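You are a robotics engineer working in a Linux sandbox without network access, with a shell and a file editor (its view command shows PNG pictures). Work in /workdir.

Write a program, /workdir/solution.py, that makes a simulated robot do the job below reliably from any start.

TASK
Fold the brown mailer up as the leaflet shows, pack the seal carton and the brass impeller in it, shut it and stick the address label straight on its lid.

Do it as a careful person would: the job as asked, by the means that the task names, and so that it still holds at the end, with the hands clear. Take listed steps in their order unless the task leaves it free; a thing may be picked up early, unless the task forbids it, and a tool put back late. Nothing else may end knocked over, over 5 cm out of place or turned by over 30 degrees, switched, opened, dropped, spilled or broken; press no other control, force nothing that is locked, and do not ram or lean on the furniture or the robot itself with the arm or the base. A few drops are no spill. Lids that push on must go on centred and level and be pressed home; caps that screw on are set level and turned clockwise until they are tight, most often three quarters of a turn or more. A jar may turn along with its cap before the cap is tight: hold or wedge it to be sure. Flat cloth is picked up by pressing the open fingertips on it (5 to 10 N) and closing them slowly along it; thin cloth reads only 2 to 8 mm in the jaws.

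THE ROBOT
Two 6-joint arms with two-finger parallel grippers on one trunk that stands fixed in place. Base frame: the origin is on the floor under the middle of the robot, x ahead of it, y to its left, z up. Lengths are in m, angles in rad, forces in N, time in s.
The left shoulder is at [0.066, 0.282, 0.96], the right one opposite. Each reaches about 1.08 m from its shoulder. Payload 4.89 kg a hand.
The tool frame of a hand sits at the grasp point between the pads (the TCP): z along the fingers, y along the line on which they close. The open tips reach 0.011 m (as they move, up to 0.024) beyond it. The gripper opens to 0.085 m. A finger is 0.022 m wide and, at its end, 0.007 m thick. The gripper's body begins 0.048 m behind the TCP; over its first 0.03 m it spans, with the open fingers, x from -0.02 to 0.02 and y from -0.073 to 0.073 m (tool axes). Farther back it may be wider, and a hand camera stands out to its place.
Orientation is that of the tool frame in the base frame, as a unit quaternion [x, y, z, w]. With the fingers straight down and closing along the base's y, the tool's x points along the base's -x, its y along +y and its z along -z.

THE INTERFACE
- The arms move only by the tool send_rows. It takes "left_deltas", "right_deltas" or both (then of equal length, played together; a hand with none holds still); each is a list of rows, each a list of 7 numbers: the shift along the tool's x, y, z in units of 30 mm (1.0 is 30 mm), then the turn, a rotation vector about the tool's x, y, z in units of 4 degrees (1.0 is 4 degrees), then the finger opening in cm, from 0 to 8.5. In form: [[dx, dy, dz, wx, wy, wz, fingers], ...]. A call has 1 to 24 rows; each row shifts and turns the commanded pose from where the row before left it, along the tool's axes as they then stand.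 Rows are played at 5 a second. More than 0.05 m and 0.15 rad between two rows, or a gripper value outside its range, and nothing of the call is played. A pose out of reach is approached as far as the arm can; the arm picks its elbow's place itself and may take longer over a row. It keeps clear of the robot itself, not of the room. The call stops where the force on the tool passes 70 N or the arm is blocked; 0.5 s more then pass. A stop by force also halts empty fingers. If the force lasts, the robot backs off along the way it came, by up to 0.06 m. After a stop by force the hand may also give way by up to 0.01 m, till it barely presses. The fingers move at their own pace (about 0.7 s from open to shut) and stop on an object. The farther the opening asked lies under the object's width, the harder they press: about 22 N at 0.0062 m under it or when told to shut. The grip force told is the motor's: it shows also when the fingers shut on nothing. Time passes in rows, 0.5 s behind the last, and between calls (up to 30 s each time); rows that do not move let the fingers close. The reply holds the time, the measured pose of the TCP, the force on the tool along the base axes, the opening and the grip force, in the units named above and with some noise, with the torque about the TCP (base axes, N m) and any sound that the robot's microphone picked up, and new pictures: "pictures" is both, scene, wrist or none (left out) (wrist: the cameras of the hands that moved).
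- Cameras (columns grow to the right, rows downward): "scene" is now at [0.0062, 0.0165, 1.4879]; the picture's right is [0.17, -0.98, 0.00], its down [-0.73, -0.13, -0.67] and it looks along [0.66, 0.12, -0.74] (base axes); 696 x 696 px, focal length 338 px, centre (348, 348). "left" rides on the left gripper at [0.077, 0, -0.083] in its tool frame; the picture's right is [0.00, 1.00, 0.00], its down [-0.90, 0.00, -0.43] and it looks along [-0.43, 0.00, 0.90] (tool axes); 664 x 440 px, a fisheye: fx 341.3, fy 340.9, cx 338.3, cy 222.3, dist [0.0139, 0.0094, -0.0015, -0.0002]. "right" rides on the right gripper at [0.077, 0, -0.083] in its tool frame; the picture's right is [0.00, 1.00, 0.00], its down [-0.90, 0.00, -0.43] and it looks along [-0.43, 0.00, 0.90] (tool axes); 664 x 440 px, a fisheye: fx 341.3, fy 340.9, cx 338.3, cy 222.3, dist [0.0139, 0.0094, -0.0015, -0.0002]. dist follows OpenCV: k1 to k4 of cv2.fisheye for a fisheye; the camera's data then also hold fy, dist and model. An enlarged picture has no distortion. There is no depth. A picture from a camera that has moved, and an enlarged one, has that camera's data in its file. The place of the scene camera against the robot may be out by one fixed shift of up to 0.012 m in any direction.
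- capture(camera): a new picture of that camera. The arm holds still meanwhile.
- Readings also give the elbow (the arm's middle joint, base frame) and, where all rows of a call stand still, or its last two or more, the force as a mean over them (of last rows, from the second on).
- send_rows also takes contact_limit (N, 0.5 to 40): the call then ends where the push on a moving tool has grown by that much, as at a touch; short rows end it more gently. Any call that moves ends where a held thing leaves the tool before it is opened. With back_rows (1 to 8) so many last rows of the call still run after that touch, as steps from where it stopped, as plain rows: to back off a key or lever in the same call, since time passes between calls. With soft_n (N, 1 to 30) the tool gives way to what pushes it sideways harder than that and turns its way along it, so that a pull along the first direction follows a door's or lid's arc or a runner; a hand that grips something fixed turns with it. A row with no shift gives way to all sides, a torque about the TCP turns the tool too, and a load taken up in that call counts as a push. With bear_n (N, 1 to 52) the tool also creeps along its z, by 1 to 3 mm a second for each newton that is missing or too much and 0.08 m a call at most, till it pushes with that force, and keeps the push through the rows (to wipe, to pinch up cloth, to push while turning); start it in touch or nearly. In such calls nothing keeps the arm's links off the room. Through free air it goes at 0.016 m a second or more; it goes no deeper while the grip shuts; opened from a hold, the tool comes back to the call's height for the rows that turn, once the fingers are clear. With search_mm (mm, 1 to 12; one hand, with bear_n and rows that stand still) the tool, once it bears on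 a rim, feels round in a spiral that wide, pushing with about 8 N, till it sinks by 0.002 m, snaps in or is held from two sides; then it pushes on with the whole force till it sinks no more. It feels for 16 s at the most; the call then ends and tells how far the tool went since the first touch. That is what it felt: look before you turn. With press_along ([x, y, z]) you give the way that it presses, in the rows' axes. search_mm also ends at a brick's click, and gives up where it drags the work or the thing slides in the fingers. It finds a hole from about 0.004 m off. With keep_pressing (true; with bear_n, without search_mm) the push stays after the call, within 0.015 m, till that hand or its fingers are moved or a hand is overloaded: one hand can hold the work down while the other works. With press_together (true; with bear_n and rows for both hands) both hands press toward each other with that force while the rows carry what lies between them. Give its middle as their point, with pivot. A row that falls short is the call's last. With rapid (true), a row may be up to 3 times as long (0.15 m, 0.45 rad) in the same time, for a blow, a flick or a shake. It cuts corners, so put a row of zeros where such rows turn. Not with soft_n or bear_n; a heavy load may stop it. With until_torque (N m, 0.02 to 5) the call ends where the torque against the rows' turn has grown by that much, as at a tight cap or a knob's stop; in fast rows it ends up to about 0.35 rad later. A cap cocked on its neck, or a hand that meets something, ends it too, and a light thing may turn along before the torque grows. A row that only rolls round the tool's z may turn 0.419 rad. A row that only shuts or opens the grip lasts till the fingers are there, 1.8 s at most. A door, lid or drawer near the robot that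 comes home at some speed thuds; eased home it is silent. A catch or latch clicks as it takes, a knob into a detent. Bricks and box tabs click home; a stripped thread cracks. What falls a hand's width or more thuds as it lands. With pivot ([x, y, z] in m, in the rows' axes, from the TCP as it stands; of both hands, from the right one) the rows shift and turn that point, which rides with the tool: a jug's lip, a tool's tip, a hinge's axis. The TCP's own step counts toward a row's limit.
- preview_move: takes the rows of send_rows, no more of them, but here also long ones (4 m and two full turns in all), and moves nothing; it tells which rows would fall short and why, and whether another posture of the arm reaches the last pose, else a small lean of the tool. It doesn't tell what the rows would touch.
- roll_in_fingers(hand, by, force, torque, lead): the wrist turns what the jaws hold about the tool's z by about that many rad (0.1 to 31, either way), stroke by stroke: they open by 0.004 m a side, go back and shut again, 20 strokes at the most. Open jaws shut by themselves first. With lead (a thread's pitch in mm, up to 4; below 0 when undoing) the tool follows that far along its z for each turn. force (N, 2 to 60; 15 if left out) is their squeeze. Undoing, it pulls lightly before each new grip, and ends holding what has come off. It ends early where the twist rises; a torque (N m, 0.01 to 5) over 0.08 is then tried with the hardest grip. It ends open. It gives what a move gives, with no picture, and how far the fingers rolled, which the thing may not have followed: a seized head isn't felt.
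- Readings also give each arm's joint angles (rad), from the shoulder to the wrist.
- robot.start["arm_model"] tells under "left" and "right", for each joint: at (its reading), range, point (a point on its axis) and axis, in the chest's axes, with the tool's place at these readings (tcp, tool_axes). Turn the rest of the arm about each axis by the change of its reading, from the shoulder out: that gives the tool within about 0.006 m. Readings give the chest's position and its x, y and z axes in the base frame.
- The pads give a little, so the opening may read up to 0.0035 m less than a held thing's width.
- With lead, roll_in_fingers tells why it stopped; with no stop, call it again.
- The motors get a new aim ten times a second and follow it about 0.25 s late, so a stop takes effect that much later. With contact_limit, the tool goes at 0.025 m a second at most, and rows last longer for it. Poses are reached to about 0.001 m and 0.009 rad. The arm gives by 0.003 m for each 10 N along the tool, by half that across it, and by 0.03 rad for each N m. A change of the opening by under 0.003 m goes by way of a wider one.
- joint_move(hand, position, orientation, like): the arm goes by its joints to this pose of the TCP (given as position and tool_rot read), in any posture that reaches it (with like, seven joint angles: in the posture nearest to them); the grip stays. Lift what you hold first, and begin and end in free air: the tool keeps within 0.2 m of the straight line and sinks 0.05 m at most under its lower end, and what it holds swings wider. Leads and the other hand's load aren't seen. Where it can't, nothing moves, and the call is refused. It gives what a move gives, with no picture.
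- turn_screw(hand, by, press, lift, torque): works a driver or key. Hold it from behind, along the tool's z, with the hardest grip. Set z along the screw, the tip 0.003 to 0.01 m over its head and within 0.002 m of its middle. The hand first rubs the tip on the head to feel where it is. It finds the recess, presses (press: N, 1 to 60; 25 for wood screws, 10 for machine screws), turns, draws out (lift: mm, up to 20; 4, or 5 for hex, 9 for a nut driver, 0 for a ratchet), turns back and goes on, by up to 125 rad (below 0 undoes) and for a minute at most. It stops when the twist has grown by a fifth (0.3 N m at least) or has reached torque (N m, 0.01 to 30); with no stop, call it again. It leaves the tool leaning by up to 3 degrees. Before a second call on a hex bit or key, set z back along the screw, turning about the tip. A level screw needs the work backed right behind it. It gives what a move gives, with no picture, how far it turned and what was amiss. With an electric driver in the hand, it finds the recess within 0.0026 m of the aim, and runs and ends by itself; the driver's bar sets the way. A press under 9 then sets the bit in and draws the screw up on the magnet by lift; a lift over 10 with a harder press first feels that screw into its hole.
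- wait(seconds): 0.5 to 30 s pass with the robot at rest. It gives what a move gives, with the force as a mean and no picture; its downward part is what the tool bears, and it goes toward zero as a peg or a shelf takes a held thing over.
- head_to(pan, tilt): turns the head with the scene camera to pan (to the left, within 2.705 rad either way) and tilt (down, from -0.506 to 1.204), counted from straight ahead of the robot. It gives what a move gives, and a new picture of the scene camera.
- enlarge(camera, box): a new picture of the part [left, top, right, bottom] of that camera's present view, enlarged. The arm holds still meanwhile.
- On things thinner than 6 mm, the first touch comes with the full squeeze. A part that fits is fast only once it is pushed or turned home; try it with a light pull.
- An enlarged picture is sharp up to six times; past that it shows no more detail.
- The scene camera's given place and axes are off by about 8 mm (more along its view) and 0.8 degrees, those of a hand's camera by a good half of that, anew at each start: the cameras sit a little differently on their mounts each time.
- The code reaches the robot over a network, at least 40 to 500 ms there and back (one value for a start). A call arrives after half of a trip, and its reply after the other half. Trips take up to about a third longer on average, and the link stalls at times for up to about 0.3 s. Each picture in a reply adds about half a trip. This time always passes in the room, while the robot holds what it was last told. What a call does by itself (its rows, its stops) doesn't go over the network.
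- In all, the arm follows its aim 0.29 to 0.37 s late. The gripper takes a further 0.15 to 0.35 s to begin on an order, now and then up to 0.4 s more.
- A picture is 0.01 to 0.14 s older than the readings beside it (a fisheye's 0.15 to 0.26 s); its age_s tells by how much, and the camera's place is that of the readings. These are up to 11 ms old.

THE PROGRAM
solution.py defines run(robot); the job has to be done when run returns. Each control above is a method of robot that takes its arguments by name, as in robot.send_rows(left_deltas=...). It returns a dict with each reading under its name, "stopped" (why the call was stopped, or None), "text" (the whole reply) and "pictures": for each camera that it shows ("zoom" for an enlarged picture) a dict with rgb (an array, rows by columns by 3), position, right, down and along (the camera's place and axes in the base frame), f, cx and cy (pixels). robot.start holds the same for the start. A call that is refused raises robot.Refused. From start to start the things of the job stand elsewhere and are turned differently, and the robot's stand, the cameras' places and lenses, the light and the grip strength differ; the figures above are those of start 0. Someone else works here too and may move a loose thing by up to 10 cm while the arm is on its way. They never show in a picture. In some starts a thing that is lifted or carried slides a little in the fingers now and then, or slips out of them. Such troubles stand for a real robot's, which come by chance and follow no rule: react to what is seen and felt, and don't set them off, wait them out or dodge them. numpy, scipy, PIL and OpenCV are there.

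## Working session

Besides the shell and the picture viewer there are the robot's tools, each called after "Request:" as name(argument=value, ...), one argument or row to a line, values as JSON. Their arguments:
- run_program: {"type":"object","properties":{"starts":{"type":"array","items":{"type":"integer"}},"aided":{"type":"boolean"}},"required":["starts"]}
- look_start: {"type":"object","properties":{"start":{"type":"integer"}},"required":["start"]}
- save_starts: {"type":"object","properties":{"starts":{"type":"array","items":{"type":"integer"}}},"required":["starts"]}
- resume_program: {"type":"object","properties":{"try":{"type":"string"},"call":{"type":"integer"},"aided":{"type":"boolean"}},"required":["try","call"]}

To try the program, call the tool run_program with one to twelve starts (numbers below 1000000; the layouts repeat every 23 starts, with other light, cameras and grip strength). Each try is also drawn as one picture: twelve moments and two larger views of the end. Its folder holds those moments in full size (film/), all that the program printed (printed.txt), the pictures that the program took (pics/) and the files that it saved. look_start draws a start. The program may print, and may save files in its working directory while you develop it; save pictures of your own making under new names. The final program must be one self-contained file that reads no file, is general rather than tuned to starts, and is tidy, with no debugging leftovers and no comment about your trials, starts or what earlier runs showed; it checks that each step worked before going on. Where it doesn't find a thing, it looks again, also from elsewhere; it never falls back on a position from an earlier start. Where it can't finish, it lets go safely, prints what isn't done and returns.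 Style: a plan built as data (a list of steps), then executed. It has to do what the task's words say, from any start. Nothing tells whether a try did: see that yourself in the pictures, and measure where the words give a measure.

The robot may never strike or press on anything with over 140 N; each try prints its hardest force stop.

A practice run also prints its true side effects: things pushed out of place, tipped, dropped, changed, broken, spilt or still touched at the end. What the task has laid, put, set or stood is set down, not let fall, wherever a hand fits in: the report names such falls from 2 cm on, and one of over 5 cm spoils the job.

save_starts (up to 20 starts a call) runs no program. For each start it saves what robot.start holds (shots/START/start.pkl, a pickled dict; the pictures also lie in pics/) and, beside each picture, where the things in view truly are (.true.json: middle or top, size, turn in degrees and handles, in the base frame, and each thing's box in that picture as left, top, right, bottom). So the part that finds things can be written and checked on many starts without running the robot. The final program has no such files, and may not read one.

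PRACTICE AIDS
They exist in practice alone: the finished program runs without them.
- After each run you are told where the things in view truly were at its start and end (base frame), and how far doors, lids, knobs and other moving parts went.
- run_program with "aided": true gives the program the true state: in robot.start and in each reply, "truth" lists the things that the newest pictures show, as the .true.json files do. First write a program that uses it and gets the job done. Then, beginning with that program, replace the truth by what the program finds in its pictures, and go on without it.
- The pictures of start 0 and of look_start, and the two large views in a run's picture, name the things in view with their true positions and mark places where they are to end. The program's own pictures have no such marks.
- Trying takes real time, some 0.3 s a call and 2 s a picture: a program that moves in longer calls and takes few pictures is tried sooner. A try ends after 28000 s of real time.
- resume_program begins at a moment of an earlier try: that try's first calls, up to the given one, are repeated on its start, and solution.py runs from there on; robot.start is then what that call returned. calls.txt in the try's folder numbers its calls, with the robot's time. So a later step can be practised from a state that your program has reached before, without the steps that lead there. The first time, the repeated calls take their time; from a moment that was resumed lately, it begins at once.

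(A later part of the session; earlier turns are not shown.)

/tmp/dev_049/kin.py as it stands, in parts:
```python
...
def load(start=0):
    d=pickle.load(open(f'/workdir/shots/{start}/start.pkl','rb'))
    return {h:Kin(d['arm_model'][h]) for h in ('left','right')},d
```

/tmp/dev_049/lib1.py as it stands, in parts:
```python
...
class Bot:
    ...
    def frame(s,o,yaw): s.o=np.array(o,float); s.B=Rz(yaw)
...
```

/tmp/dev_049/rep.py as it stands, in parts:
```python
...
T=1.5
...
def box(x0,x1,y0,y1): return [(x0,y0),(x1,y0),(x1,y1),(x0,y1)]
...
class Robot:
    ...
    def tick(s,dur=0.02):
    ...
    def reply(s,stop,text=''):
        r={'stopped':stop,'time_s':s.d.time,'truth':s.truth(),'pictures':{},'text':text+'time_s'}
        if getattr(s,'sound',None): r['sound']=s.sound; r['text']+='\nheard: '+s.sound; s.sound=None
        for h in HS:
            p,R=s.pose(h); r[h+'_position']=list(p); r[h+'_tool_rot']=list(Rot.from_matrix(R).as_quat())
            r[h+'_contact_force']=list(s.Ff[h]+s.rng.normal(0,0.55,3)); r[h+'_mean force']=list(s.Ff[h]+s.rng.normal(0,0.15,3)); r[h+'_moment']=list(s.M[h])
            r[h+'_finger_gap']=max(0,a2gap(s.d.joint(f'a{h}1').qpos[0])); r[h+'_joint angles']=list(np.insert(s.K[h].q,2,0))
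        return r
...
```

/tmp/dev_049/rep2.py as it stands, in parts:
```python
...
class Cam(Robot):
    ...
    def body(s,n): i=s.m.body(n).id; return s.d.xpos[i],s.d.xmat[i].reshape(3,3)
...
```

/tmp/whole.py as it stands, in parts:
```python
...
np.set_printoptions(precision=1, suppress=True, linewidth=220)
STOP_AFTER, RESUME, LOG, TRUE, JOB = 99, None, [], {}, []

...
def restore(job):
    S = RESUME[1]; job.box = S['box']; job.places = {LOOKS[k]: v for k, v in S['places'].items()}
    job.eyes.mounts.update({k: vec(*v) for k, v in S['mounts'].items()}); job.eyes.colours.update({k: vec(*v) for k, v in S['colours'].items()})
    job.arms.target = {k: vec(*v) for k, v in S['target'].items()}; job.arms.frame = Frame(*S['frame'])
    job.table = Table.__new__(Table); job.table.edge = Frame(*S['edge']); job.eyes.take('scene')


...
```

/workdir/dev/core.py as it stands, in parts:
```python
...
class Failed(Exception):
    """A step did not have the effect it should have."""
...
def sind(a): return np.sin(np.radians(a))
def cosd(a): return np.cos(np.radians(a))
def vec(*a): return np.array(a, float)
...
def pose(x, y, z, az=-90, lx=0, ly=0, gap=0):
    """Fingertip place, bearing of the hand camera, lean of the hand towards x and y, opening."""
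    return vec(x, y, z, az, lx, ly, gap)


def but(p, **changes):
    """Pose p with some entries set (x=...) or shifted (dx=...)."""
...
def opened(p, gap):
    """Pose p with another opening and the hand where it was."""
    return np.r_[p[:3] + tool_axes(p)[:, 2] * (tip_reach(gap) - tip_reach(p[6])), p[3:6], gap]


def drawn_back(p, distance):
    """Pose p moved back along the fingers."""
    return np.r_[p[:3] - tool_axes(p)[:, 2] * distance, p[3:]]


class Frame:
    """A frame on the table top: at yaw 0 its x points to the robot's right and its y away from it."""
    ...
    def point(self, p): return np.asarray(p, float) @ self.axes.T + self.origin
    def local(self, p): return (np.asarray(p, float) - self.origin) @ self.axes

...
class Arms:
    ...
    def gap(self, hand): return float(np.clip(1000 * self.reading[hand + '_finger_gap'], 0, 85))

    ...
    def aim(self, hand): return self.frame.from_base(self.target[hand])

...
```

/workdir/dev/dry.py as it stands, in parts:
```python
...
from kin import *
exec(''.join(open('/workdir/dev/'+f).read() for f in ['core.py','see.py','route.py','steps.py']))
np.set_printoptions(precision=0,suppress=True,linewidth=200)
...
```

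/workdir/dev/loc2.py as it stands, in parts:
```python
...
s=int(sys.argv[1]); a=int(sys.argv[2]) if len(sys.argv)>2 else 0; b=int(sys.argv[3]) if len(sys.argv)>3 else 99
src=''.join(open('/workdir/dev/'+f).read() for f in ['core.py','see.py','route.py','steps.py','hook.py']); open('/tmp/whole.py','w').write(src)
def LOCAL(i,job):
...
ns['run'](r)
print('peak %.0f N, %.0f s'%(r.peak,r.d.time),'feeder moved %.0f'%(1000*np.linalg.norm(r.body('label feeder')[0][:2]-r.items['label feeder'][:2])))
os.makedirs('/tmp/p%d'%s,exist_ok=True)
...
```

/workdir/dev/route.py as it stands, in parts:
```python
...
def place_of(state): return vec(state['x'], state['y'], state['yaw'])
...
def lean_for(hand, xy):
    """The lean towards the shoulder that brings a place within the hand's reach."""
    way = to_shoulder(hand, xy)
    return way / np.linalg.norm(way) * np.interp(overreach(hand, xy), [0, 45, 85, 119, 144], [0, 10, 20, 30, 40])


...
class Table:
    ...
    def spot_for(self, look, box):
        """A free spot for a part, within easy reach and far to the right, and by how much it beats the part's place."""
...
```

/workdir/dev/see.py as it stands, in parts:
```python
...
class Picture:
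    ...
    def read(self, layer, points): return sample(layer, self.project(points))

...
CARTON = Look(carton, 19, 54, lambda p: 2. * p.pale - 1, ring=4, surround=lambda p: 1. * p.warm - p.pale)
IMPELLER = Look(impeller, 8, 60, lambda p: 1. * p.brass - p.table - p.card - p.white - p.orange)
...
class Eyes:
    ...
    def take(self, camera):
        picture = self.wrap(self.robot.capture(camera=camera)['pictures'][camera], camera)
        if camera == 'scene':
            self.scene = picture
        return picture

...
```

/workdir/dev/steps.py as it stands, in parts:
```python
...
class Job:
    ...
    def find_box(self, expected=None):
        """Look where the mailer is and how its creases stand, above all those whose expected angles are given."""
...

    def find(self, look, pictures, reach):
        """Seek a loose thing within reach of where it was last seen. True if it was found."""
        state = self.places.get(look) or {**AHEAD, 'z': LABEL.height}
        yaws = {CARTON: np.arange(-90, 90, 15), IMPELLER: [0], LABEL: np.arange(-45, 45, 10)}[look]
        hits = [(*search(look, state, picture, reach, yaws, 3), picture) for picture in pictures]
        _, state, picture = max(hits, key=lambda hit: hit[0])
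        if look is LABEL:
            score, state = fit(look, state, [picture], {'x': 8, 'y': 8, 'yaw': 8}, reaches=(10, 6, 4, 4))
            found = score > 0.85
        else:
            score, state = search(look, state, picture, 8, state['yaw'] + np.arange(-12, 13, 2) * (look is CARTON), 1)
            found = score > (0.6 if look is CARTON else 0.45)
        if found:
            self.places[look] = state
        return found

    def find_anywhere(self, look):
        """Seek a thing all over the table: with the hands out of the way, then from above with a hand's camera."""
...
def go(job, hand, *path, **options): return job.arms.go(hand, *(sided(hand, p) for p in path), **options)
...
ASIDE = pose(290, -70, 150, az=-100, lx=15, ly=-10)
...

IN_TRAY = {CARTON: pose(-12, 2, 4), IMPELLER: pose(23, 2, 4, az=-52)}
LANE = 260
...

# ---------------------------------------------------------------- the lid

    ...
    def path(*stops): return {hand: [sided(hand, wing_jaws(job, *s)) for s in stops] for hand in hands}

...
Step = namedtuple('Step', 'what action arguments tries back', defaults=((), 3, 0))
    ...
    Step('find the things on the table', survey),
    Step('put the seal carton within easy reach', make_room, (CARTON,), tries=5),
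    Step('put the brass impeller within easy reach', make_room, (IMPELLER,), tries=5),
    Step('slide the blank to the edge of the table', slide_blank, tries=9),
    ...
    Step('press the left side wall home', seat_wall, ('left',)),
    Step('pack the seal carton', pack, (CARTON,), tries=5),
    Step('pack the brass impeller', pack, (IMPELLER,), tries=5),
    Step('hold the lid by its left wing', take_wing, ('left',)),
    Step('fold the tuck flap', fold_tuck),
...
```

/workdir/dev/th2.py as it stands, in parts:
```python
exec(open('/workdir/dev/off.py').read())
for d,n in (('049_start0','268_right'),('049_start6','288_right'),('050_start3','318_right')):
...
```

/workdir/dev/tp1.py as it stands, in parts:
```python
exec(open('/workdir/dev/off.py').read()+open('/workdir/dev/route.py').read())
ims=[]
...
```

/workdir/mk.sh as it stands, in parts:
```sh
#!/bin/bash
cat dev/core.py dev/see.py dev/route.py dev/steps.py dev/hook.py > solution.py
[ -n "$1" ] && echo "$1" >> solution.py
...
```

```bash
cd /workdir && python3 - <<'P'
s=open('dev/steps.py').read()
a=s.index('IN_TRAY = {'); b=s.index('# ---------------------------------------------------------------- the lid')
new='''IN_TRAY = {CARTON: pose(-8, 2, 4), IMPELLER: pose(10, 2, 4)}
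WIDTH = {CARTON: 48, IMPELLER: 52}
LANE = 260


def local_place(job, look):
    """Where a thing was last seen, in the hands' frame."""
    x, y, _ = job.arms.frame.local([*place_of(job.places[look])[:2], 0])
    return x, y, job.places[look]['yaw'] - job.arms.frame.yaw


def off_tray(job, look):
    """How far outside the walls of the tray a part lies, once there is a tray."""
    x, y, _ = local_place(job, look)
    return max(abs(x) - 90, abs(y) - 56) if job.box.get('right outer') else np.inf


def in_tray(job, look): return off_tray(job, look) < -12
def skew(job, look): return (local_place(job, look)[2] + 90) % 180 - 90 if look is CARTON else 0
def in_lane(p, **changes): return but(p, x=max(p[0], LANE), **changes)
def holds_part(job): return job.arms.gap('right') - 3 > job.arms.aim('right')[6] > 30


def grip_for(job, look):
    """The pose that grips a part as it lies: leaning if it lies far off or by a wall, and turned to where there is room."""
    def tilt(az): return np.linalg.norm(lean) / max(cosd(az - inward), 0.01)

    def awkwardness(grip):
        az, width = grip
        fingers = job.arms.frame.point((x, y, 0) + np.outer((-1, 1), vec(-sind(az), cosd(az), 0)) * (width / 2 + 14))
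        room = job.table.room(fingers[:, :2], without=look).min()
        return tilt(az) + width / 2 + abs(az - inward) / 100 + 3 * job.attempt * max(12 - room, 0)

    x, y, yaw = local_place(job, look)
    if in_tray(job, look):
        return pose(x, y, 8, az=np.clip(skew(job, look), -30, 30) - 90, ly=-max(y, 0) / 2, gap=WIDTH[look] - 9)
    lean = lean_for('right', place_of(job.places[look])[:2]) @ job.arms.frame.axes[:2, :2]
    if off_tray(job, look) < 90:
        lean = 28 * vec(x, y) / np.hypot(x, y)
    inward = np.degrees(np.arctan2(lean[1], lean[0])) if lean.any() else -60 if look is CARTON else -20
    if look is CARTON:
        grips = [((yaw + a - inward + 180) % 360 - 180 + inward, 48 if a % 180 else 72) for a in range(0, 360, 90)]
    else:
        grips = [(inward + a, 52) for a in range(-120, 31, 30)]
    az, width = min(grips, key=awkwardness)
    lean = min(tilt(az), 40) * vec(cosd(az), sind(az))
    return pose(*(vec(x, y) - 0.2 * lean), 4 + 11 * sind(np.linalg.norm(lean)), az, *lean, gap=width - 9)


def pick_up(job, look):
    """Look at a part from close by, grip it and lift it a little. Gives the pose in which it was gripped."""
    def astride(grip, height):
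        return drawn_back(but(grip, gap=min(grip[6] + (21 if in_tray(job, look) else 33), 85)), height)

    arms = job.arms
    for _ in range(5):
        grip = grip_for(job, look)
        above = astride(grip, 96)
        round_tray = [in_lane(above, y=-20), in_lane(above)] if arms.aim('right')[1] < -20 < above[1] else []
        arms.go('right', *round_tray, above, still=2)
        if not job.find(look, [job.eyes.take('right')], 140):
            arms.go('right', in_lane(above), ASIDE)
            job.find_anywhere(look)
        elif np.linalg.norm((grip_for(job, look) - grip)[:2]) < 20:
            grip = grip_for(job, look)
            arms.go('right', astride(grip, 70), astride(grip, 28))
            if not arms.go('right', astride(grip, 6), contact_limit=6):
                arms.go('right', grip, still=3)
            carry(job, but(grip, dz=30))
            return grip
    raise Failed(f'the {look.shape.__name__} is not to be reached')


def carry(job, *path, **options):
    """Move on along the path for as long as the part is still in the fingers."""
    if holds_part(job):
        job.arms.go('right', *path, step=35, carrying=True, **options)


def set_down(job, put):
    """Lower what is held until it stands, and let go of it. True if it was still held."""
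    arms, held = job.arms, holds_part(job)
    for newtons in (4, 7):
        if arms.aim('right')[2] > put[2] + 8:
            carry(job, but(put, dz=-4), contact_limit=newtons)
    arms.go('right', opened(but(arms.aim('right'), dz=1), max(put[6] + 17, arms.aim('right')[6])), still=2)
    return held


def see_part(job, look):
    """Draw the hand back and look where the part has come to lie."""
    arms = job.arms
    job.places[look].update(zip('xy', arms.frame.point(arms.aim('right')[:3])))
    arms.go('right', drawn_back(arms.aim('right'), max(110 - arms.aim('right')[2], 10)), still=2)
    found = job.find(look, [job.eyes.take('right')], 120)
    arms.go('right', in_lane(arms.aim('right'), z=110), ASIDE)
    if not found:
        job.find_anywhere(look)


def carry_aside(job, look, grip):
    """Take what is held to a free spot within easy reach."""
    x, y, _ = job.arms.frame.local([*job.table.spot_for(look, job.box)[0], 0])
    carry(job, in_lane(grip, dz=30), but(grip, x=x, y=y, dz=30), but(grip, x=x, y=y, dz=14))
    set_down(job, but(grip, x=x, y=y))
    see_part(job, look)


def make_room(job, look):
    """Put a part down near at hand and out of the blank's way, unless it lies so already."""
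    job.arms.frame = Frame(job.table.edge.origin[0] + 80, 50)
    if job.table.spot_for(look, job.box)[1] > 60:
        carry_aside(job, look, pick_up(job, look))
    return job.table.spot_for(look, job.box)[1] <= 60


def shove(job, look, goal):
    """Push a part along the tray with the shut fingertips, until its middle is at x = goal."""
    def tip(x, z): return pose(x, np.clip(y, -28, 28), z, lx=-x / 3, ly=-max(y, 0) / 2)

    arms, (x, y, _), askew = job.arms, local_place(job, look), abs(skew(job, look))
    if abs(x - goal) > 5:
        side, reach = np.sign(x - goal), WIDTH[look] / 2 / cosd(min(askew, 48)) + 7
        start, end = np.clip(x + side * (reach + 7), -77, 77), goal + side * reach
        arms.go('right', in_lane(tip(start, 110)), tip(start, 110), tip(start, 32))
        arms.go('right', tip(start, 11), contact_limit=6)
        arms.go('right', tip(end, arms.aim('right')[2]), step=10, still=1)
        arms.go('right', tip(end + 4 * side, 30))
        see_part(job, look)
        job.find_box()
    return abs(local_place(job, look)[0] - goal) <= 5


def pack(job, look):
    """Pick a part up, carry it low to the tray, set it down inside and look that it lies there.

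    A part that has slipped into the tray is pushed to where the hand can get round it, and is set down anew."""
    if in_tray(job, look) and not shove(job, look, IN_TRAY[look][0]):
        return False
    grip = pick_up(job, look)
    put = but(IN_TRAY[look], gap=grip[6])
    if in_tray(job, look):
        put = but(put, z=grip[2] - 3, ly=grip[5])
    elif grip[4:6].any() or grip[6] > 50:
        carry_aside(job, look, grip)
        return False
    else:
        carry(job, in_lane(grip, dz=30), but(put, x=max(grip[0], LANE), dz=30))
        job.find_box()
        carry(job, but(put, x=190, dz=30))
        carry(job, but(put, x=165, z=84), but(put, z=84), but(put, dz=30))
    carry(job, but(put, dz=18))
    held = set_down(job, put)
    see_part(job, look)
    job.find_box()
    return held and in_tray(job, look)


'''
s=s[:a]+new+s[b:]
s=s.replace("""    Step('pack the seal carton', pack, (CARTON,), tries=5),
    Step('pack the brass impeller', pack, (IMPELLER,), tries=5),
""","""    Step('pack the seal carton', pack, (CARTON,), tries=8),
    Step('push the seal carton to the end of the tray', shove, (CARTON, -59), tries=4),
    Step('pack the brass impeller', pack, (IMPELLER,), tries=8),
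""")
open('dev/steps.py','w').write(s)
h=open('dev/hook.py').read()
h=h.replace("job.table.edge = Frame(*S['edge']); job.eyes","job.table.edge = Frame(*S['edge']); job.table.places = job.places; job.table.clearance = np.full((251, 326), 99.); job.eyes")
open('dev/hook.py','w').write(h)
P
cat > dev/tk1.py <<'P'
"python3 dev/tk1.py case... : packing on the replica"
import sys,pickle,os,cv2,numpy as np; sys.path.insert(0,'/workdir/dev')
import rep2, mujoco
src=''.join(open('/workdir/dev/'+f).read() for f in ['core.py','see.py','route.py','steps.py','hook.py']); open('/tmp/whole.py','w').write(src)
def LOCAL(i,job):
    if r.touch: print('     touched',{k:round(v,1) for k,v in r.touch.items() if v<3}); r.touch={}
    show()
def show():
    p,R=r.body('floor')
    for n in ('seal carton','brass impeller'):
        q,Q=r.body(n); l=1000*R.T@(q-p); M=R.T@Q
        print('     ',n,l.round(0),'yaw %.0f tilt %.0f'%(np.degrees(np.arctan2(M[1,0],M[0,0])),np.degrees(np.arccos(min(1,M[2,2])))),end='')
    print('  tray',(1000*p).round(0))
def put(n,x,y,yaw,floor):
    p,R=r.body('floor'); a=r.m.jnt_qposadr[r.m.body(n).jntadr[0]]
    r.d.qpos[a:a+3]=p+R@[x/1e3,y/1e3,0.0115 if floor else 0.0085]; t=np.arctan2(R[1,0],R[0,0])+np.radians(yaw+90)
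    r.d.qpos[a+3:a+7]=[np.cos(t/2),0,0,np.sin(t/2)]; mujoco.mj_forward(r.m,r.d); r.tick(0.3)
    q=1000*r.body(n)[0]; S['places'][n[0] if n[0]!='s' else 'c'] if 0 else None
    S['places']['c' if n[0]=='s' else 'i'].update(x=q[0],y=q[1],yaw=np.degrees(t) if n[0]=='s' else 0)
for case in sys.argv[1:]:
    ns={'LOCAL':LOCAL}; exec(compile(src,'/tmp/whole.py','exec'),ns); ns['VERBOSE']=bool(os.environ.get('V'))
    r,S,_=pickle.load(open('/tmp/st_0_15.pkl','rb')); r.start={**r.reply(None),'pictures':{}}; r.peak=0; r.touch={}
    S['box'].setdefault('right outer',90)
    print('=====',case); first,last=17,19
    if case!='n':
        w,x,y,*yaw=case.split(','); x,y=float(x),float(y); yaw=float(yaw[0]) if yaw else 0
        if w=='c': put('seal carton',x,y,yaw,abs(x)<90); last=18
        else: put('seal carton',-59,2,0,1); put('brass impeller',x,y,0,abs(x)<90); first=19
    ns['RESUME']=(first,S); ns['STOP_AFTER']=last
    ns['run'](r); LOCAL(0,0); print('peak %.0f N'%r.peak)
P
time python3 dev/tk1.py n 2>&1 | cut -c1-220
```

```text
===== n
      seal carton [-39.   4.  11.] yaw 87 tilt 0      brass impeller [27. -1. 10.] yaw 80 tilt 0  tray [685.  61. 741.]
    find c8 carton False  true [  519.7 -3058.6    11.3]
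    find c12 carton False  true [  179.6 -9382.1     2.1]
    find c15 carton False  true [    -4.9 -12814.1    -27.3]
    find c18 carton False  true [  -247.6 -17327.       9. ]
    find c21 carton False  true [  -432.2 -20759.      -8.8]
17 pack: raised c21 t304 Fr=87 Ba=83
Could not pack the seal carton: the carton is nowhere to be seen. Not done: pack the seal carton; push the seal carton to the end of the tray; pack the brass impeller; hold the lid by its left wing; fold the tuck flap; t
repeats 17:pack
     touched {'padR>seal carton': 0, 'sboxR>lid': 0, 'padR>LBE': np.float64(1.7), 'knuckleR>LWT': np.float64(2.4), 'padR>LIW': 0, 'knuckleR>LIW': np.float64(2.7)}
      seal carton [   36833.     -538. -3570103.] yaw 68 tilt 151      brass impeller [141.  47.   8.] yaw -69 tilt 0  tray [670.  28. 741.]
peak 9 N
real	0m15.565s
user	0m14.954s
sys	0m0.488s
```

```bash
cd /workdir && ls -la /tmp/st_0_* | awk '{print $8,$9}' | tr '\n' ' '; time python3 dev/loc2.py 0 0 19 2>&1 | grep -v "^    fit" | cut -c1-200
```

```text
00:17 /tmp/st_0_1.pkl 00:18 /tmp/st_0_10.pkl 00:18 /tmp/st_0_11.pkl 00:20 /tmp/st_0_12.pkl 00:20 /tmp/st_0_13.pkl 00:20 /tmp/st_0_14.pkl 00:20 /tmp/st_0_15.pkl 00:20 /tmp/st_0_16.pkl 00:20 /tmp/st_0_17.pkl 00:20 /tmp/st_0_18.pkl 00:20 /tmp/st_0_19.pkl 00:17 /tmp/st_0_2.pkl 00:21 /tmp/st_0_20.pkl 00:21 /tmp/st_0_21.pkl 00:21 /tmp/st_0_22.pkl 00:21 /tmp/st_0_23.pkl 00:21 /tmp/st_0_24.pkl 00:17 /tmp/st_0_3.pkl 00:17 /tmp/st_0_4.pkl 00:17 /tmp/st_0_5.pkl 00:18 /tmp/st_0_6.pkl 00:18 /tmp/st_0_7.pkl 00:18 /tmp/st_0_8.pkl 00:18 /tmp/st_0_9.pkl     label fit q1.00 [857.4 378.   14. ] None
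    find c13 label True [857.4 378.   14. ] true None
    find c13 carton True [ 833. -190.  -49.] true [ 834. -190.  -50.]
    find c13 impeller True [ 726. -189.    0.] true [ 728. -191.   21.]
0 survey: True c13 t12
    find c15 carton True [ 833. -190.  -49.] true [ 834. -190.  -50.]
    find c24 carton True [ 680. -400.  -49.] true [ 680.5 -400.7  -49. ]
1 make_room: True c25 t30
    find c27 impeller True [ 730. -187.    0.] true [ 728. -191.   21.]
    find c36 impeller True [ 776. -400.    0.] true [ 774.5 -404.2   21. ]
2 make_room: True c37 t50
3 slide_blank: True c44 t61
4 raise_back: True c60 t105 Ba=84
  ARMS CLOSE 0.026
  ARMS CLOSE 0.022
  ARMS CLOSE 0.030
5 raise_front: True c66 t122 Fr=74 Ba=82
6 hold_front: True c72 t133 Fr=89 Ba=81
7 fold_ears: True c80 t154 Fr=89 Ba=75 LFE=92 LBE=84
8 hold_front: True c86 t167 Fr=88 Ba=74 LFE=91 LBE=83
9 fold_ears: True c94 t187 Fr=88 Ba=75 LFE=91 LBE=83 RFE=89 RBE=83
10 right_back_wall: True c98 t199 Fr=88 Ba=84 LFE=90 LBE=82 RFE=89 RBE=83
11 roll_side: False c142 t279 Fr=89 Ba=64 LFE=87 LBE=80 RFE=89 RBE=83 RO=48 RT=181 RI=88
Could not roll and lock the right side wall: its check failed. Not done: roll and lock the right side wall; change hands on the front wall; roll and lock the left side wall; push the tray onto the tab
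repeats 11:roll_side
peak 56 N, 295 s feeder moved 0
real	2m26.741s
user	2m24.794s
sys	0m0.363s
```

```bash
cd /workdir && python3 - <<'P'
s=open('dev/tk1.py').read()
s=s.replace("    if case!='n':","    put('seal carton',340,-10,40,0); put('brass impeller',330,90,0,0)\n    if case!='n':")
open('dev/tk1.py','w').write(s)
P
time V=1 python3 dev/tk1.py n 2>&1 | cut -c1-220
```

```text
===== n
      seal carton [340. -10.   8.] yaw 130 tilt 0      brass impeller [330.  90.   8.] yaw 90 tilt 0  tray [685.  61. 741.]
      c3 R[338.7 -10.7  92.5] F[-0.2 -0.   0.1] g72.0 
    find c4 carton True [ 667.  -278.6   39. ] true [ 667.  -278.6   38.7]
      c5 R[338.7 -10.7  34.6] F[-0.  -0.1 -1.2] g72.0 
      c6 R[339.6 -10.7   8.6] F[ 0.2  0.1 -0.2] g72.0 
      c7 R[339.7 -10.7   8.5] F[-0.1 -0.2 -0.2] g47.9 
      c8 R[339.7 -10.7  32.7] F[0.1 0.1 0.5] g47.9 
      c9 R[339.7   1.9  33.9] F[-0.2 -0.  -0.4] g47.9 
    fit c10 q0.92 true-est(-0.4 -1.6 z1.5 yaw 0.2 tilt 0) Ba 80/83 Li 2/-0
      c11 R[191.7   2.   33.9] F[-0.7 -0.1 -0.5] g47.9 
      c12 R[-8.6  2.  36. ] F[ 0.1  0.1 -1.1] g47.9 
      c13 R[-8.7  2.  21.5] F[ 0.2  0.1 -0.7] g47.9 
      c14 R[-8.7  2.   4.2] F[-0.2 -0.  16.4] g47.9 
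      c15 R[-8.7  2.   0.1] F[-0.2 -0.1  3.1] g56.5 
      c16 R[ -8.7   2.  108.1] F[-0.2  0.2 -0.2] g56.0 
    find c17 carton True [690.7  68.7   0. ] true [688.7  69.3  -1.5]
      c18 R[290.4 -69.2 153.5] F[ 0.3 -0.4  0.6] g0.0 
    fit c19 q0.92 true-est(-0.4 -1.6 z1.5 yaw 0.2 tilt 0) Ba 80/83 Li 2/-0
17 pack: True c19 t306 Fr=87 Ba=83
     touched {'padR>seal carton': 0, 'padR>top': np.float64(2.7), 'padR>floor': 0}
      seal carton [-8.  4. 11.] yaw 90 tilt 0      brass impeller [330.  90.   8.] yaw 90 tilt 0  tray [685.  61. 741.]
      c20 R[31.1  2.4 35.2] F[-0.1  0.3 -1.2] g0.0 
      c21 R[30.   4.   9.7] F[ 0.1  0.  -0.1] g0.0 
      c22 R[-27.7   4.    9.5] F[0.8 0.1 0.3] g0.0 
      c23 R[-25.2   4.1  28.3] F[0.2 0.1 0.6] g0.0 
      c24 R[-12.8   2.1 109.8] F[0.3 0.  0.1] g0.0 
    find c25 carton True [692.1 122.5   0. ] true [690.2 121.7  -1.5]
      c26 R[289.8 -68.5 150.1] F[ 0.4 -0.5  0.4] g0.0 
    fit c27 q0.93 true-est(-0.3 -1.6 z1.5 yaw 0.1 tilt 0) Ba 80/83 Li 2/-0
18 shove: True c27 t319 Fr=87 Ba=83
     touched {'padR>seal carton': 0}
      seal carton [-59.   4.  11.] yaw 90 tilt 0      brass impeller [332.  91.   8.] yaw 90 tilt 0  tray [685.  63. 741.]
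      c28 R[331.3  90.4  91.9] F[-0.1 -0.2  0.3] g76.0 
    find c29 impeller True [ 768.2 -267.9    0. ] true [ 767.2 -270.9   -1.3]
      c30 R[329.2  91.4  33.6] F[ 0.  -0.2 -1.1] g76.0 
      c31 R[328.2  91.4   8.6] F[ 0.3  0.1 -0.2] g76.0 
      c32 R[328.2  91.4   8.8] F[-0.  -0.1 -1.4] g51.9 
      c33 R[328.2  91.4  32.9] F[ 0.  -0.1 -0.2] g51.9 
      c34 R[328.2   3.2  34. ] F[ 0.  -0.3 -1.2] g51.9 
    fit c35 q0.93 true-est(-0.3 -1.5 z1.5 yaw 0.1 tilt 0) Ba 80/83 Li 2/-0
      c36 R[190.8   2.   34. ] F[-1.1 -0.1 -1.2] g51.9 
      c37 R[10.  2. 36.] F[ 0.1 -0.2 -1.9] g51.9 
      c38 R[10.   2.  21.5] F[-0.   0.3 -1.9] g51.9 
      c39 R[10.   2.   3.4] F[-0.2  0.5 13. ] g51.9 
      c40 R[10.   2.  -0.2] F[ 0.2 -0.   1.5] g60.0 
      c41 R[ 10.    2.  108.3] F[-0.2 -0.  -0.1] g60.0 
    find c42 impeller True [688.1  52.8   0. ] true [684.9  52.9 -71.3]
      c43 R[290.  -69.3 154.4] F[ 0.5 -0.6  0.4] g0.0 
    fit c44 q0.93 true-est(-0.3 -1.5 z1.5 yaw 0.2 tilt 0) Ba 80/83 Li 2/-0
19 pack: True c44 t344 Fr=86 Ba=83
repeats
     touched {'padR>brass impeller': 0, 'padR>top': np.float64(1.9), 'padR>floor': 0, 'padR>seal carton': np.float64(1.2)}
      seal carton [-59.   4.  11.] yaw 90 tilt 0      brass impeller [10.  0. 10.] yaw 20 tilt 0  tray [685.  63. 741.]
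peak 15 N
real	0m27.015s
user	0m26.379s
sys	0m0.457s
```

```bash
cd /workdir && for s in 31 33; do awk '/^16 seat_wall/{on=1} on{print} /^18 pack: True/{exit}' runs/055_start$s/log.txt | cut -c1-150; done | grep -v "fit c" | head -90
```

```text
16 seat_wall: True c134 t323 Ba=85 LI=87
      c135 R[337.7  25.9  90.8] F[-0.   0.5  0.3] g72.1 
    find c136 carton True [ 713. -351.  -28.] true [ 713. -350.  -28.]
      c137 R[339.8  24.3  32.6] F[ 0.3 -0.7 -0.1] g72.1 
      c138 R[339.8  23.1  10.6] F[-0.4 -0.9 -0.2] g72.1 
      c139 R[340.   22.8  11.5] F[-0.2 -0.  -0. ] g48.0 
      c140 R[339.7  24.3  33.3] F[ 0.3  0.6 -0.2] g48.0 
      c141 R[339.6   1.   34.6] F[-0.1 -0.1 -0.2] g48.0 
      c143 R[191.9  -0.5  33.9] F[-0.5 -0.1 -1.4] g48.0 
      c144 R[-17.4   2.1  25.5] F[ 0.2  0.7 -0.1] g48.0 
    c145 !! stopped in row 1 (right hand): the force on the tool changed by as much as was asked; the commanded pose now lies on the row's line, as fa
      c145 R[-14.5   1.4   7.3] F[-1.3  0.7  0.9] g48.0 touch
      c146 R[-13.5   1.6   7.3] F[-0.2 -0.1  0. ] g55.7 
      c147 R[-38.2   0.2  20.4] F[-0.3  0.9 -0.1] g60.0 
      c148 R[-19.6   2.8  70. ] F[ 0.  -0.4 -0.2] g60.0 
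      c149 R[-19.6   2.6 110. ] F[ 0.1 -0.4  0.2] g60.0 
    find c150 carton True [692.5  22.    0. ] true [691.  23.   0.]
      c151 R[290.7 -68.6 154.5] F[-0.4  0.4  0.3] g0.0 
17 pack: True c152 t353 Ba=85 LI=87
      c153 R[311.  119.6  88.5] F[-0.1  0.4  0.2] g76.4 
    find c154 impeller True [ 808.3 -320.4    0. ] true [ 808. -321. -136.]
      c155 R[308.4 117.9  34.8] F[0.3 0.  0.3] g76.4 
      c156 R[311.5 119.9   7.7] F[0.6 0.2 0. ] g76.4 
      c157 R[310.5 119.9  12.7] F[ 0.1 -0.3  0.2] g51.3 
      c158 R[308.3 120.9  33.7] F[ 0.  -0.2 -1.3] g51.3 
      c159 R[313.2   1.5  35.4] F[ 0.1 -2.  -0.7] g51.3 
      c161 R[190.   -0.8  32.2] F[ 0.1 -0.7 -1.7] g51.3 
      c162 R[22.9  3.4 22.6] F[-0.3 -0.  -0.1] g51.3 
    c163 !! stopped in row 1 (right hand): the force on the tool changed by as much as was asked; the commanded pose now lies on the row's line, as fa
      c163 R[22.8  3.6 15.1] F[0.6 0.4 0.2] g51.3 touch
      c164 R[22.8  3.6 15.2] F[ 0.1 -0.1 -0.2] g60.6 
      c165 R[ 23.6   5.2 110.6] F[ 0.6 -0.1  0.3] g60.6 
    find c166 impeller True [693.6 -33.1   0. ] true [ 692.  -34. -169.]
      c167 R[289.6 -72.  157.7] F[-0.4  0.5 -0.3] g0.3 
18 pack: True c168 t380 Ba=85 LI=87
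16 seat_wall: True c151 t367 Ba=85
      c152 R[303.3  -6.4  91.5] F[0.3 0.3 0.2] g72.4 
    find c153 carton True [ 727.5 -222.8   73. ] true [ 728. -223.   73.]
      c154 R[304.   -4.   31.9] F[-0.4 -0.4 -0.7] g72.4 
      c155 R[303.1  -6.3  10.8] F[-0.3  0.6 -0.7] g72.4 
      c156 R[303.1  -6.2  11.1] F[-0.2  0.1  0.4] g48.2 
      c157 R[302.3  -7.5  35.1] F[ 0.1 -0.   0.4] g48.2 
      c158 R[302.1   3.   33.1] F[ 0.2  0.1 -0.3] g48.2 
      c160 R[191.8  -1.2  34.1] F[-0.3  1.  -0.4] g48.2 
      c161 R[-11.6   0.3  22. ] F[ 1.  -0.4 -0.5] g48.2 
    c162 !! stopped in row 1 (right hand): the force on the tool changed by as much as was asked; the commanded pose now lies on the row's line, as fa
      c162 R[-12.2   0.7   7.3] F[ 0.9 -1.   0. ] g48.2 touch
      c163 R[-12.6   3.    8.4] F[ 0.4 -0.   0.1] g56.1 
      c164 R[-41.7   2.   20.9] F[0.  0.9 0.3] g60.0 
      c165 R[-20.7  -0.3  71.2] F[-0.7  0.9 -0.2] g60.0 
      c166 R[-20.    2.7 110. ] F[-0.  -0.4  0.3] g60.0 
    find c167 carton True [737.  117.6   0. ] true [735. 118.   0.]
      c168 R[289.9 -76.3 153.9] F[ 0.8  0.7 -0.5] g0.1 
17 pack: True c169 t401 Ba=85
      c170 R[308.5  93.4  88.4] F[ 0.1  0.3 -0.1] g76.9 
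    find c171 impeller True [ 822.  -223.1    0. ] true [ 822. -225.  -57.]
      c172 R[303.2  88.3  33.3] F[0.2 0.1 0. ] g76.9 
      c173 R[304.1  89.2   9.7] F[1.1 0.7 0.2] g76.9 
      c174 R[304.2  89.3  11.6] F[-0.1 -0.4 -0.1] g52.1 
      c175 R[304.1  89.6  35.1] F[ 0.3 -0.6 -1. ] g52.1 
      c176 R[306.1   0.   34.5] F[-0.2 -0.1 -1.3] g52.1 
      c178 R[188.3   2.8  34.4] F[-0.5 -0.3 -1.1] g52.1 
      c179 R[23.   3.4 22. ] F[ 0.4  0.1 -1.1] g52.1 
    c180 !! stopped in row 1 (right hand): the force on the tool changed by as much as was asked; the commanded pose now lies on the row's line, as fa
      c180 R[22.6  2.8  6.9] F[ 1.1  0.8 -1.1] g52.1 touch
      c181 R[22.7  2.3  8.2] F[ 0.3  0.2 -0.1] g59.8 
      c182 R[ 24.5   0.9 108.3] F[-0.  -0.3  0.3] g59.8 
    find c183 impeller True [736.2  59.6   0. ] true [735.  58. -89.]
      c184 R[291.  -69.4 155.9] F[ 0.2 -0.3 -0.4] g0.0 
18 pack: True c185 t431 Ba=85
```

```bash
cd /workdir && (python3 dev/tk1.py i,39,-4 i,58,25 i,-5,-27 i,125,0 > /tmp/k1.txt 2>&1 &) ; python3 dev/tk1.py c,30,0,15 c,58,-15,0 c,122,0,0 c,135,5,35 > /tmp/k2.txt 2>&1; sleep 20; cat /tmp/k1.txt /tmp/k2.txt | grep -v "^    fit" | cut -c1-230
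```

```text
===== i,39,-4
      seal carton [-59.   2.  11.] yaw 90 tilt 0      brass impeller [39. -4. 10.] yaw 90 tilt 0  tray [685.  61. 741.]
    find c8 impeller True [682.8  47.9   0. ] true [680.5  48.7   1.2]
    find c12 impeller True [683.8  48.9   0. ] true [680.5  48.7   1.2]
    find c21 impeller True [689.3  51.    0. ] true [685.1  51.2   1.2]
19 pack: True c23 t313 Fr=87 Ba=83
repeats
     touched {'padR>RIW': np.float64(1.0), 'padR>brass impeller': 0, 'padR>floor': np.float64(1.2), 'padR>seal carton': np.float64(1.1)}
      seal carton [-59.   2.  11.] yaw 90 tilt 0      brass impeller [10.  0. 10.] yaw 93 tilt 0  tray [685.  61. 741.]
peak 36 N
===== i,58,25
      seal carton [-59.   2.  11.] yaw 90 tilt 0      brass impeller [56. 25. 10.] yaw 90 tilt 0  tray [685.  61. 741.]
    find c8 impeller True [711.9   6.1   0. ] true [708.7   7.5  -2.6]
19 pack: False c10 t295 Ba=83
     touched {'padR>RIW': np.float64(1.5), 'padR>brass impeller': 0}
      seal carton [-59.   2.  11.] yaw 90 tilt 0      brass impeller [52. 25. 10.] yaw 89 tilt 0  tray [685.  61. 741.]
    find c16 impeller True [712.    8.4   0. ] true [708.8  10.2  -3.3]
19 pack: False c18 t307 Fr=87 Ba=83
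     touched {'padR>RIW': 0, 'padR>brass impeller': 0}
      seal carton [-59.   2.  11.] yaw 90 tilt 0      brass impeller [50. 25. 10.] yaw 88 tilt 0  tray [685.  61. 741.]
    find c24 impeller True [713.1  10.4   0. ] true [709.   12.7  -3.9]
19 pack: False c26 t320 Fr=87 Ba=83
     touched {'padR>RIW': 0, 'padR>brass impeller': 0}
      seal carton [-59.   2.  11.] yaw 90 tilt 0      brass impeller [47. 25. 10.] yaw 88 tilt 0  tray [685.  61. 741.]
    find c32 impeller True [714.2  47.4   0. ] true [711.1  47.7  -5. ]
    find c36 impeller True [714.2  47.4   0. ] true [711.1  47.7  -5. ]
    find c45 impeller True [696.5  50.    0. ] true [684.9  49.9  -5. ]
19 pack: True c47 t350 Fr=86 Ba=83
repeats 19:pack 19:pack 19:pack
     touched {'padR>RIW': 0, 'padR>brass impeller': 0, 'padR>seal carton': np.float64(1.0), 'padR>floor': 0, 'padR>top': np.float64(2.9)}
      seal carton [-58.   2.  11.] yaw 90 tilt 0      brass impeller [11.  0. 10.] yaw 86 tilt 0  tray [685.  60. 741.]
peak 14 N
===== i,-5,-27
      seal carton [-59.   2.  11.] yaw 90 tilt 0      brass impeller [ -5. -27.  10.] yaw 90 tilt 0  tray [685.  61. 741.]
    find c8 impeller True [667.2  66.4   0. ] true [658.1  66.6  -1.3]
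19 pack: False c10 t294 Ba=83
     touched {'padR>seal carton': 0, 'padR>brass impeller': np.float64(0.5)}
      seal carton [-58.   2.  11.] yaw 90 tilt 0      brass impeller [ -5. -27.  10.] yaw 90 tilt 0  tray [685.  61. 741.]
    find c16 impeller True [665.8  65.2   0. ] true [658.1  66.1  -1.3]
19 pack: False c18 t306 Fr=87 Ba=83
     touched {'padR>seal carton': 0, 'padR>brass impeller': np.float64(0.5)}
      seal carton [-56.   2.  11.] yaw 90 tilt 0      brass impeller [ -4. -27.  10.] yaw 90 tilt 0  tray [685.  61. 741.]
    find c24 impeller True [666.4  64.3   0. ] true [658.   64.6  -1.3]
19 pack: False c26 t317 Fr=87 Ba=83
     touched {'padR>seal carton': 0, 'padR>brass impeller': np.float64(0.6)}
      seal carton [-55.   2.  11.] yaw 90 tilt 0      brass impeller [ -3. -27.  10.] yaw 90 tilt 0  tray [685.  61. 741.]
    find c32 impeller True [666.   63.3   0. ] true [658.   63.9  -1.3]
19 pack: False c34 t328 Fr=86 Ba=83
     touched {'padR>seal carton': 0, 'padR>brass impeller': np.float64(0.6)}
      seal carton [-54.   2.  11.] yaw 90 tilt 0      brass impeller [ -2. -27.  10.] yaw 90 tilt 0  tray [685.  61. 741.]
    find c40 impeller True [665.7  62.3   0. ] true [658.   63.2  -1.3]
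19 pack: False c42 t340 Fr=86 Ba=83
     touched {'padR>seal carton': 0, 'padR>brass impeller': np.float64(0.6)}
      seal carton [-53.   2.  11.] yaw 91 tilt 0      brass impeller [ -1. -27.  10.] yaw 90 tilt 0  tray [685.  61. 741.]
    find c48 impeller True [665.4  61.3   0. ] true [658.   62.3  -1.3]
19 pack: False c50 t351 Fr=86 Ba=83
     touched {'padR>seal carton': 0, 'padR>brass impeller': np.float64(0.6)}
      seal carton [-52.   2.  11.] yaw 91 tilt 0      brass impeller [ -1. -27.  10.] yaw 90 tilt 0  tray [685.  61. 741.]
    find c56 impeller True [665.1  60.3   0. ] true [658.   60.9  -1.2]
19 pack: False c58 t363 Fr=86 Ba=83
     touched {'padR>seal carton': 0, 'padR>brass impeller': np.float64(0.5)}
      seal carton [-51.   2.  11.] yaw 91 tilt 0      brass impeller [  1. -27.  10.] yaw 90 tilt 0  tray [685.  61. 741.]
    find c64 impeller True [664.8  59.3   0. ] true [658.   60.4  -1.2]
19 pack: False c66 t374 Fr=85 Ba=83
Could not pack the brass impeller: its check failed. Not done: pack the brass impeller; hold the lid by its left wing; fold the tuck flap; take the right wing; swing the wings in; crease the wings; shut the lid; peel the label off
repeats 19:pack 19:pack 19:pack 19:pack 19:pack 19:pack 19:pack 19:pack
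     touched {'padR>seal carton': 0, 'padR>brass impeller': np.float64(0.6)}
      seal carton [-51.   2.  11.] yaw 91 tilt 0      brass impeller [  1. -27.  10.] yaw 90 tilt 0  tray [685.  61. 741.]
peak 9 N
===== i,125,0
      seal carton [-59.   2.  11.] yaw 90 tilt 0      brass impeller [125.  -0.   8.] yaw 90 tilt 0  tray [685.  61. 741.]
    find c4 impeller True [682.  -59.8   0. ] true [682.  -63.8  -1.3]
    find c13 impeller True [ 679.9 -404.5    0. ] true [ 679.5 -411.    -1.3]
19 pack: False c14 t304 Fr=87 Ba=83
     touched {'padR>brass impeller': 0, 'padR>top': np.float64(2.2)}
      seal carton [-59.   2.  11.] yaw 90 tilt 0      brass impeller [472.   6.   7.] yaw 90 tilt 0  tray [685.  61. 741.]
    find c16 impeller True [ 680.9 -408.5    0. ] true [ 679.5 -411.    -1.3]
    find c29 impeller True [688.3  51.7   0. ] true [685.4  51.5 -71.3]
19 pack: True c31 t330 Fr=86 Ba=83
repeats 19:pack
     touched {'padR>brass impeller': 0, 'padR>top': np.float64(1.9), 'padR>floor': 0, 'padR>seal carton': np.float64(0.4)}
      seal carton [-59.   2.  11.] yaw 90 tilt 0      brass impeller [10.  1. 10.] yaw 20 tilt 0  tray [685.  61. 741.]
peak 13 N
===== c,30,0,15
      seal carton [30.  0. 11.] yaw 105 tilt 0      brass impeller [330.  90.   8.] yaw 90 tilt 0  tray [685.  61. 741.]
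    find c8 carton True [683.3  74.9   6. ] true [682.5  74.6   6.4]
17 pack: False c10 t295 Ba=83
     touched {'padR>seal carton': 0}
      seal carton [-13.  -3.  11.] yaw 98 tilt 0      brass impeller [330.  90.   8.] yaw 90 tilt 0  tray [685.  61. 741.]
    find c16 carton True [684.1  64.1   6. ] true [682.8  64.6   6. ]
    find c20 carton True [684.1  65.1   6. ] true [682.8  64.6   6. ]
    find c29 carton True [688.7  68.6  -2. ] true [687.6  68.7  -1.5]
17 pack: True c31 t324 Fr=86 Ba=83
     touched {'padR>seal carton': 0, 'padR>floor': np.float64(0.6)}
      seal carton [-8.  2. 11.] yaw 90 tilt 0      brass impeller [330.  90.   8.] yaw 90 tilt 0  tray [685.  61. 741.]
    find c37 carton True [690.2 122.6   0. ] true [688.8 121.8  -1.5]
18 shove: True c39 t337 Fr=86 Ba=83
repeats 17:pack
     touched {'padR>seal carton': 0}
      seal carton [-59.   2.  11.] yaw 90 tilt 0      brass impeller [332.  91.   8.] yaw 90 tilt 0  tray [685.  63. 741.]
peak 34 N
===== c,58,-15,0
      seal carton [ 58. -15.  11.] yaw 90 tilt 0      brass impeller [330.  90.   8.] yaw 90 tilt 0  tray [685.  61. 741.]
    find c8 carton True [670.4  17.1   0. ] true [668.6  19.   -1.4]
17 pack: False c10 t295 Ba=83
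     touched {'padR>RIW': np.float64(1.4), 'padR>seal carton': 0}
      seal carton [ 42. -15.  11.] yaw 90 tilt 0      brass impeller [330.  90.   8.] yaw 90 tilt 0  tray [685.  61. 741.]
    find c16 carton False  true [-4119.3  8612.8    78.6]
    find c20 carton False  true [-15086.7  28170.     -67.7]
    find c23 carton False  true [-20795.1  38349.4   -128.8]
    find c26 carton False  true [-28301.5  51734.9    169.7]
    find c29 carton False  true [-34010.   61914.3     96.5]
17 pack: raised c29 t318 Fr=83 Ba=83
Could not pack the seal carton: the carton is nowhere to be seen. Not done: pack the seal carton; push the seal carton to the end of the tray; pack the brass impeller; hold the lid by its left wing; fold the tuck flap; take the ri
repeats 17:pack 17:pack
     touched {'padR>RIW': 0, 'padR>seal carton': 0, 'couplerR>RWT': 0, 'knuckleR>RIW': np.float64(0.1), 'couplerR>RIW': 0, 'padR>RFE': np.float64(2.1), 'knuckleR>RWT': 0, 'couplerR>seal carton': 0, 'palmR>seal carton': np.float64(
      seal carton [ -120728.   -33377. -3631676.] yaw 51 tilt 52      brass impeller [392.  -4.   8.] yaw 75 tilt 0  tray [677. 111. 741.]
peak 8 N
===== c,122,0,0
      seal carton [122.   0.   8.] yaw 90 tilt 0      brass impeller [330.  90.   8.] yaw 90 tilt 0  tray [685.  61. 741.]
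    find c4 carton True [682.1 -60.9   0. ] true [682.1 -60.9  -1.3]
    find c13 carton True [ 680.  -407.5    0. ] true [ 680.  -406.4   -0.1]
17 pack: False c14 t304 Fr=87 Ba=83
     touched {'padR>seal carton': 0, 'couplerR>RLW': np.float64(0.2)}
      seal carton [467.   6.   8.] yaw 91 tilt 0      brass impeller [330.  90.   8.] yaw 90 tilt 0  tray [685.  61. 741.]
    find c16 carton True [ 680.  -406.5    0. ] true [ 680.  -406.4   -0.1]
    find c29 carton True [690.7  68.6   0. ] true [688.7  69.4  -1.5]
17 pack: True c31 t327 Fr=86 Ba=83
     touched {'padR>seal carton': 0, 'padR>top': np.float64(2.6), 'padR>floor': 0}
      seal carton [-8.  4. 11.] yaw 90 tilt 0      brass impeller [330.  90.   8.] yaw 90 tilt 0  tray [685.  61. 741.]
    find c37 carton True [691.2 122.6   0. ] true [690.  121.7  -1.5]
18 shove: True c39 t340 Fr=86 Ba=83
repeats 17:pack
     touched {'padR>seal carton': 0}
      seal carton [-59.   4.  11.] yaw 90 tilt 0      brass impeller [332.  91.   8.] yaw 90 tilt 0  tray [685.  63. 741.]
peak 15 N
===== c,135,5,35
      seal carton [135.   5.   8.] yaw 125 tilt 0      brass impeller [330.  90.   8.] yaw 90 tilt 0  tray [685.  61. 741.]
    find c4 carton True [686.8 -74.1  32. ] true [686.8 -74.1  33.5]
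    find c13 carton True [ 684.5 -407.4   32. ] true [ 684.6 -407.2   32.3]
17 pack: False c14 t306 Fr=87 Ba=83
     touched {'linkR>RLW': np.float64(0.3), 'couplerR>RLW': 0, 'padR>ROW': np.float64(1.8), 'padR>seal carton': 0}
      seal carton [468.  32.   8.] yaw 126 tilt 0      brass impeller [327. 106.   8.] yaw 92 tilt 0  tray [681.  62. 741.]
    find c16 carton True [ 684.5 -407.4   32. ] true [ 684.6 -407.2   32.3]
    find c29 carton True [685.6  70.8  -4. ] true [684.9  70.5  -3.5]
17 pack: True c31 t330 Fr=86 Ba=83
     touched {'padR>seal carton': 0, 'padR>top': np.float64(2.6), 'padR>floor': 0}
      seal carton [-8.  4. 11.] yaw 90 tilt 0      brass impeller [327. 106.   8.] yaw 92 tilt 0  tray [681.  62. 741.]
    find c37 carton True [689.5 123.6  -4. ] true [688.7 122.7  -3.6]
18 shove: True c39 t342 Fr=86 Ba=83
repeats 17:pack
     touched {'padR>seal carton': 0}
      seal carton [-59.   5.  11.] yaw 90 tilt 0      brass impeller [329. 107.   8.] yaw 92 tilt 0  tray [681.  64. 741.]
peak 15 N
```

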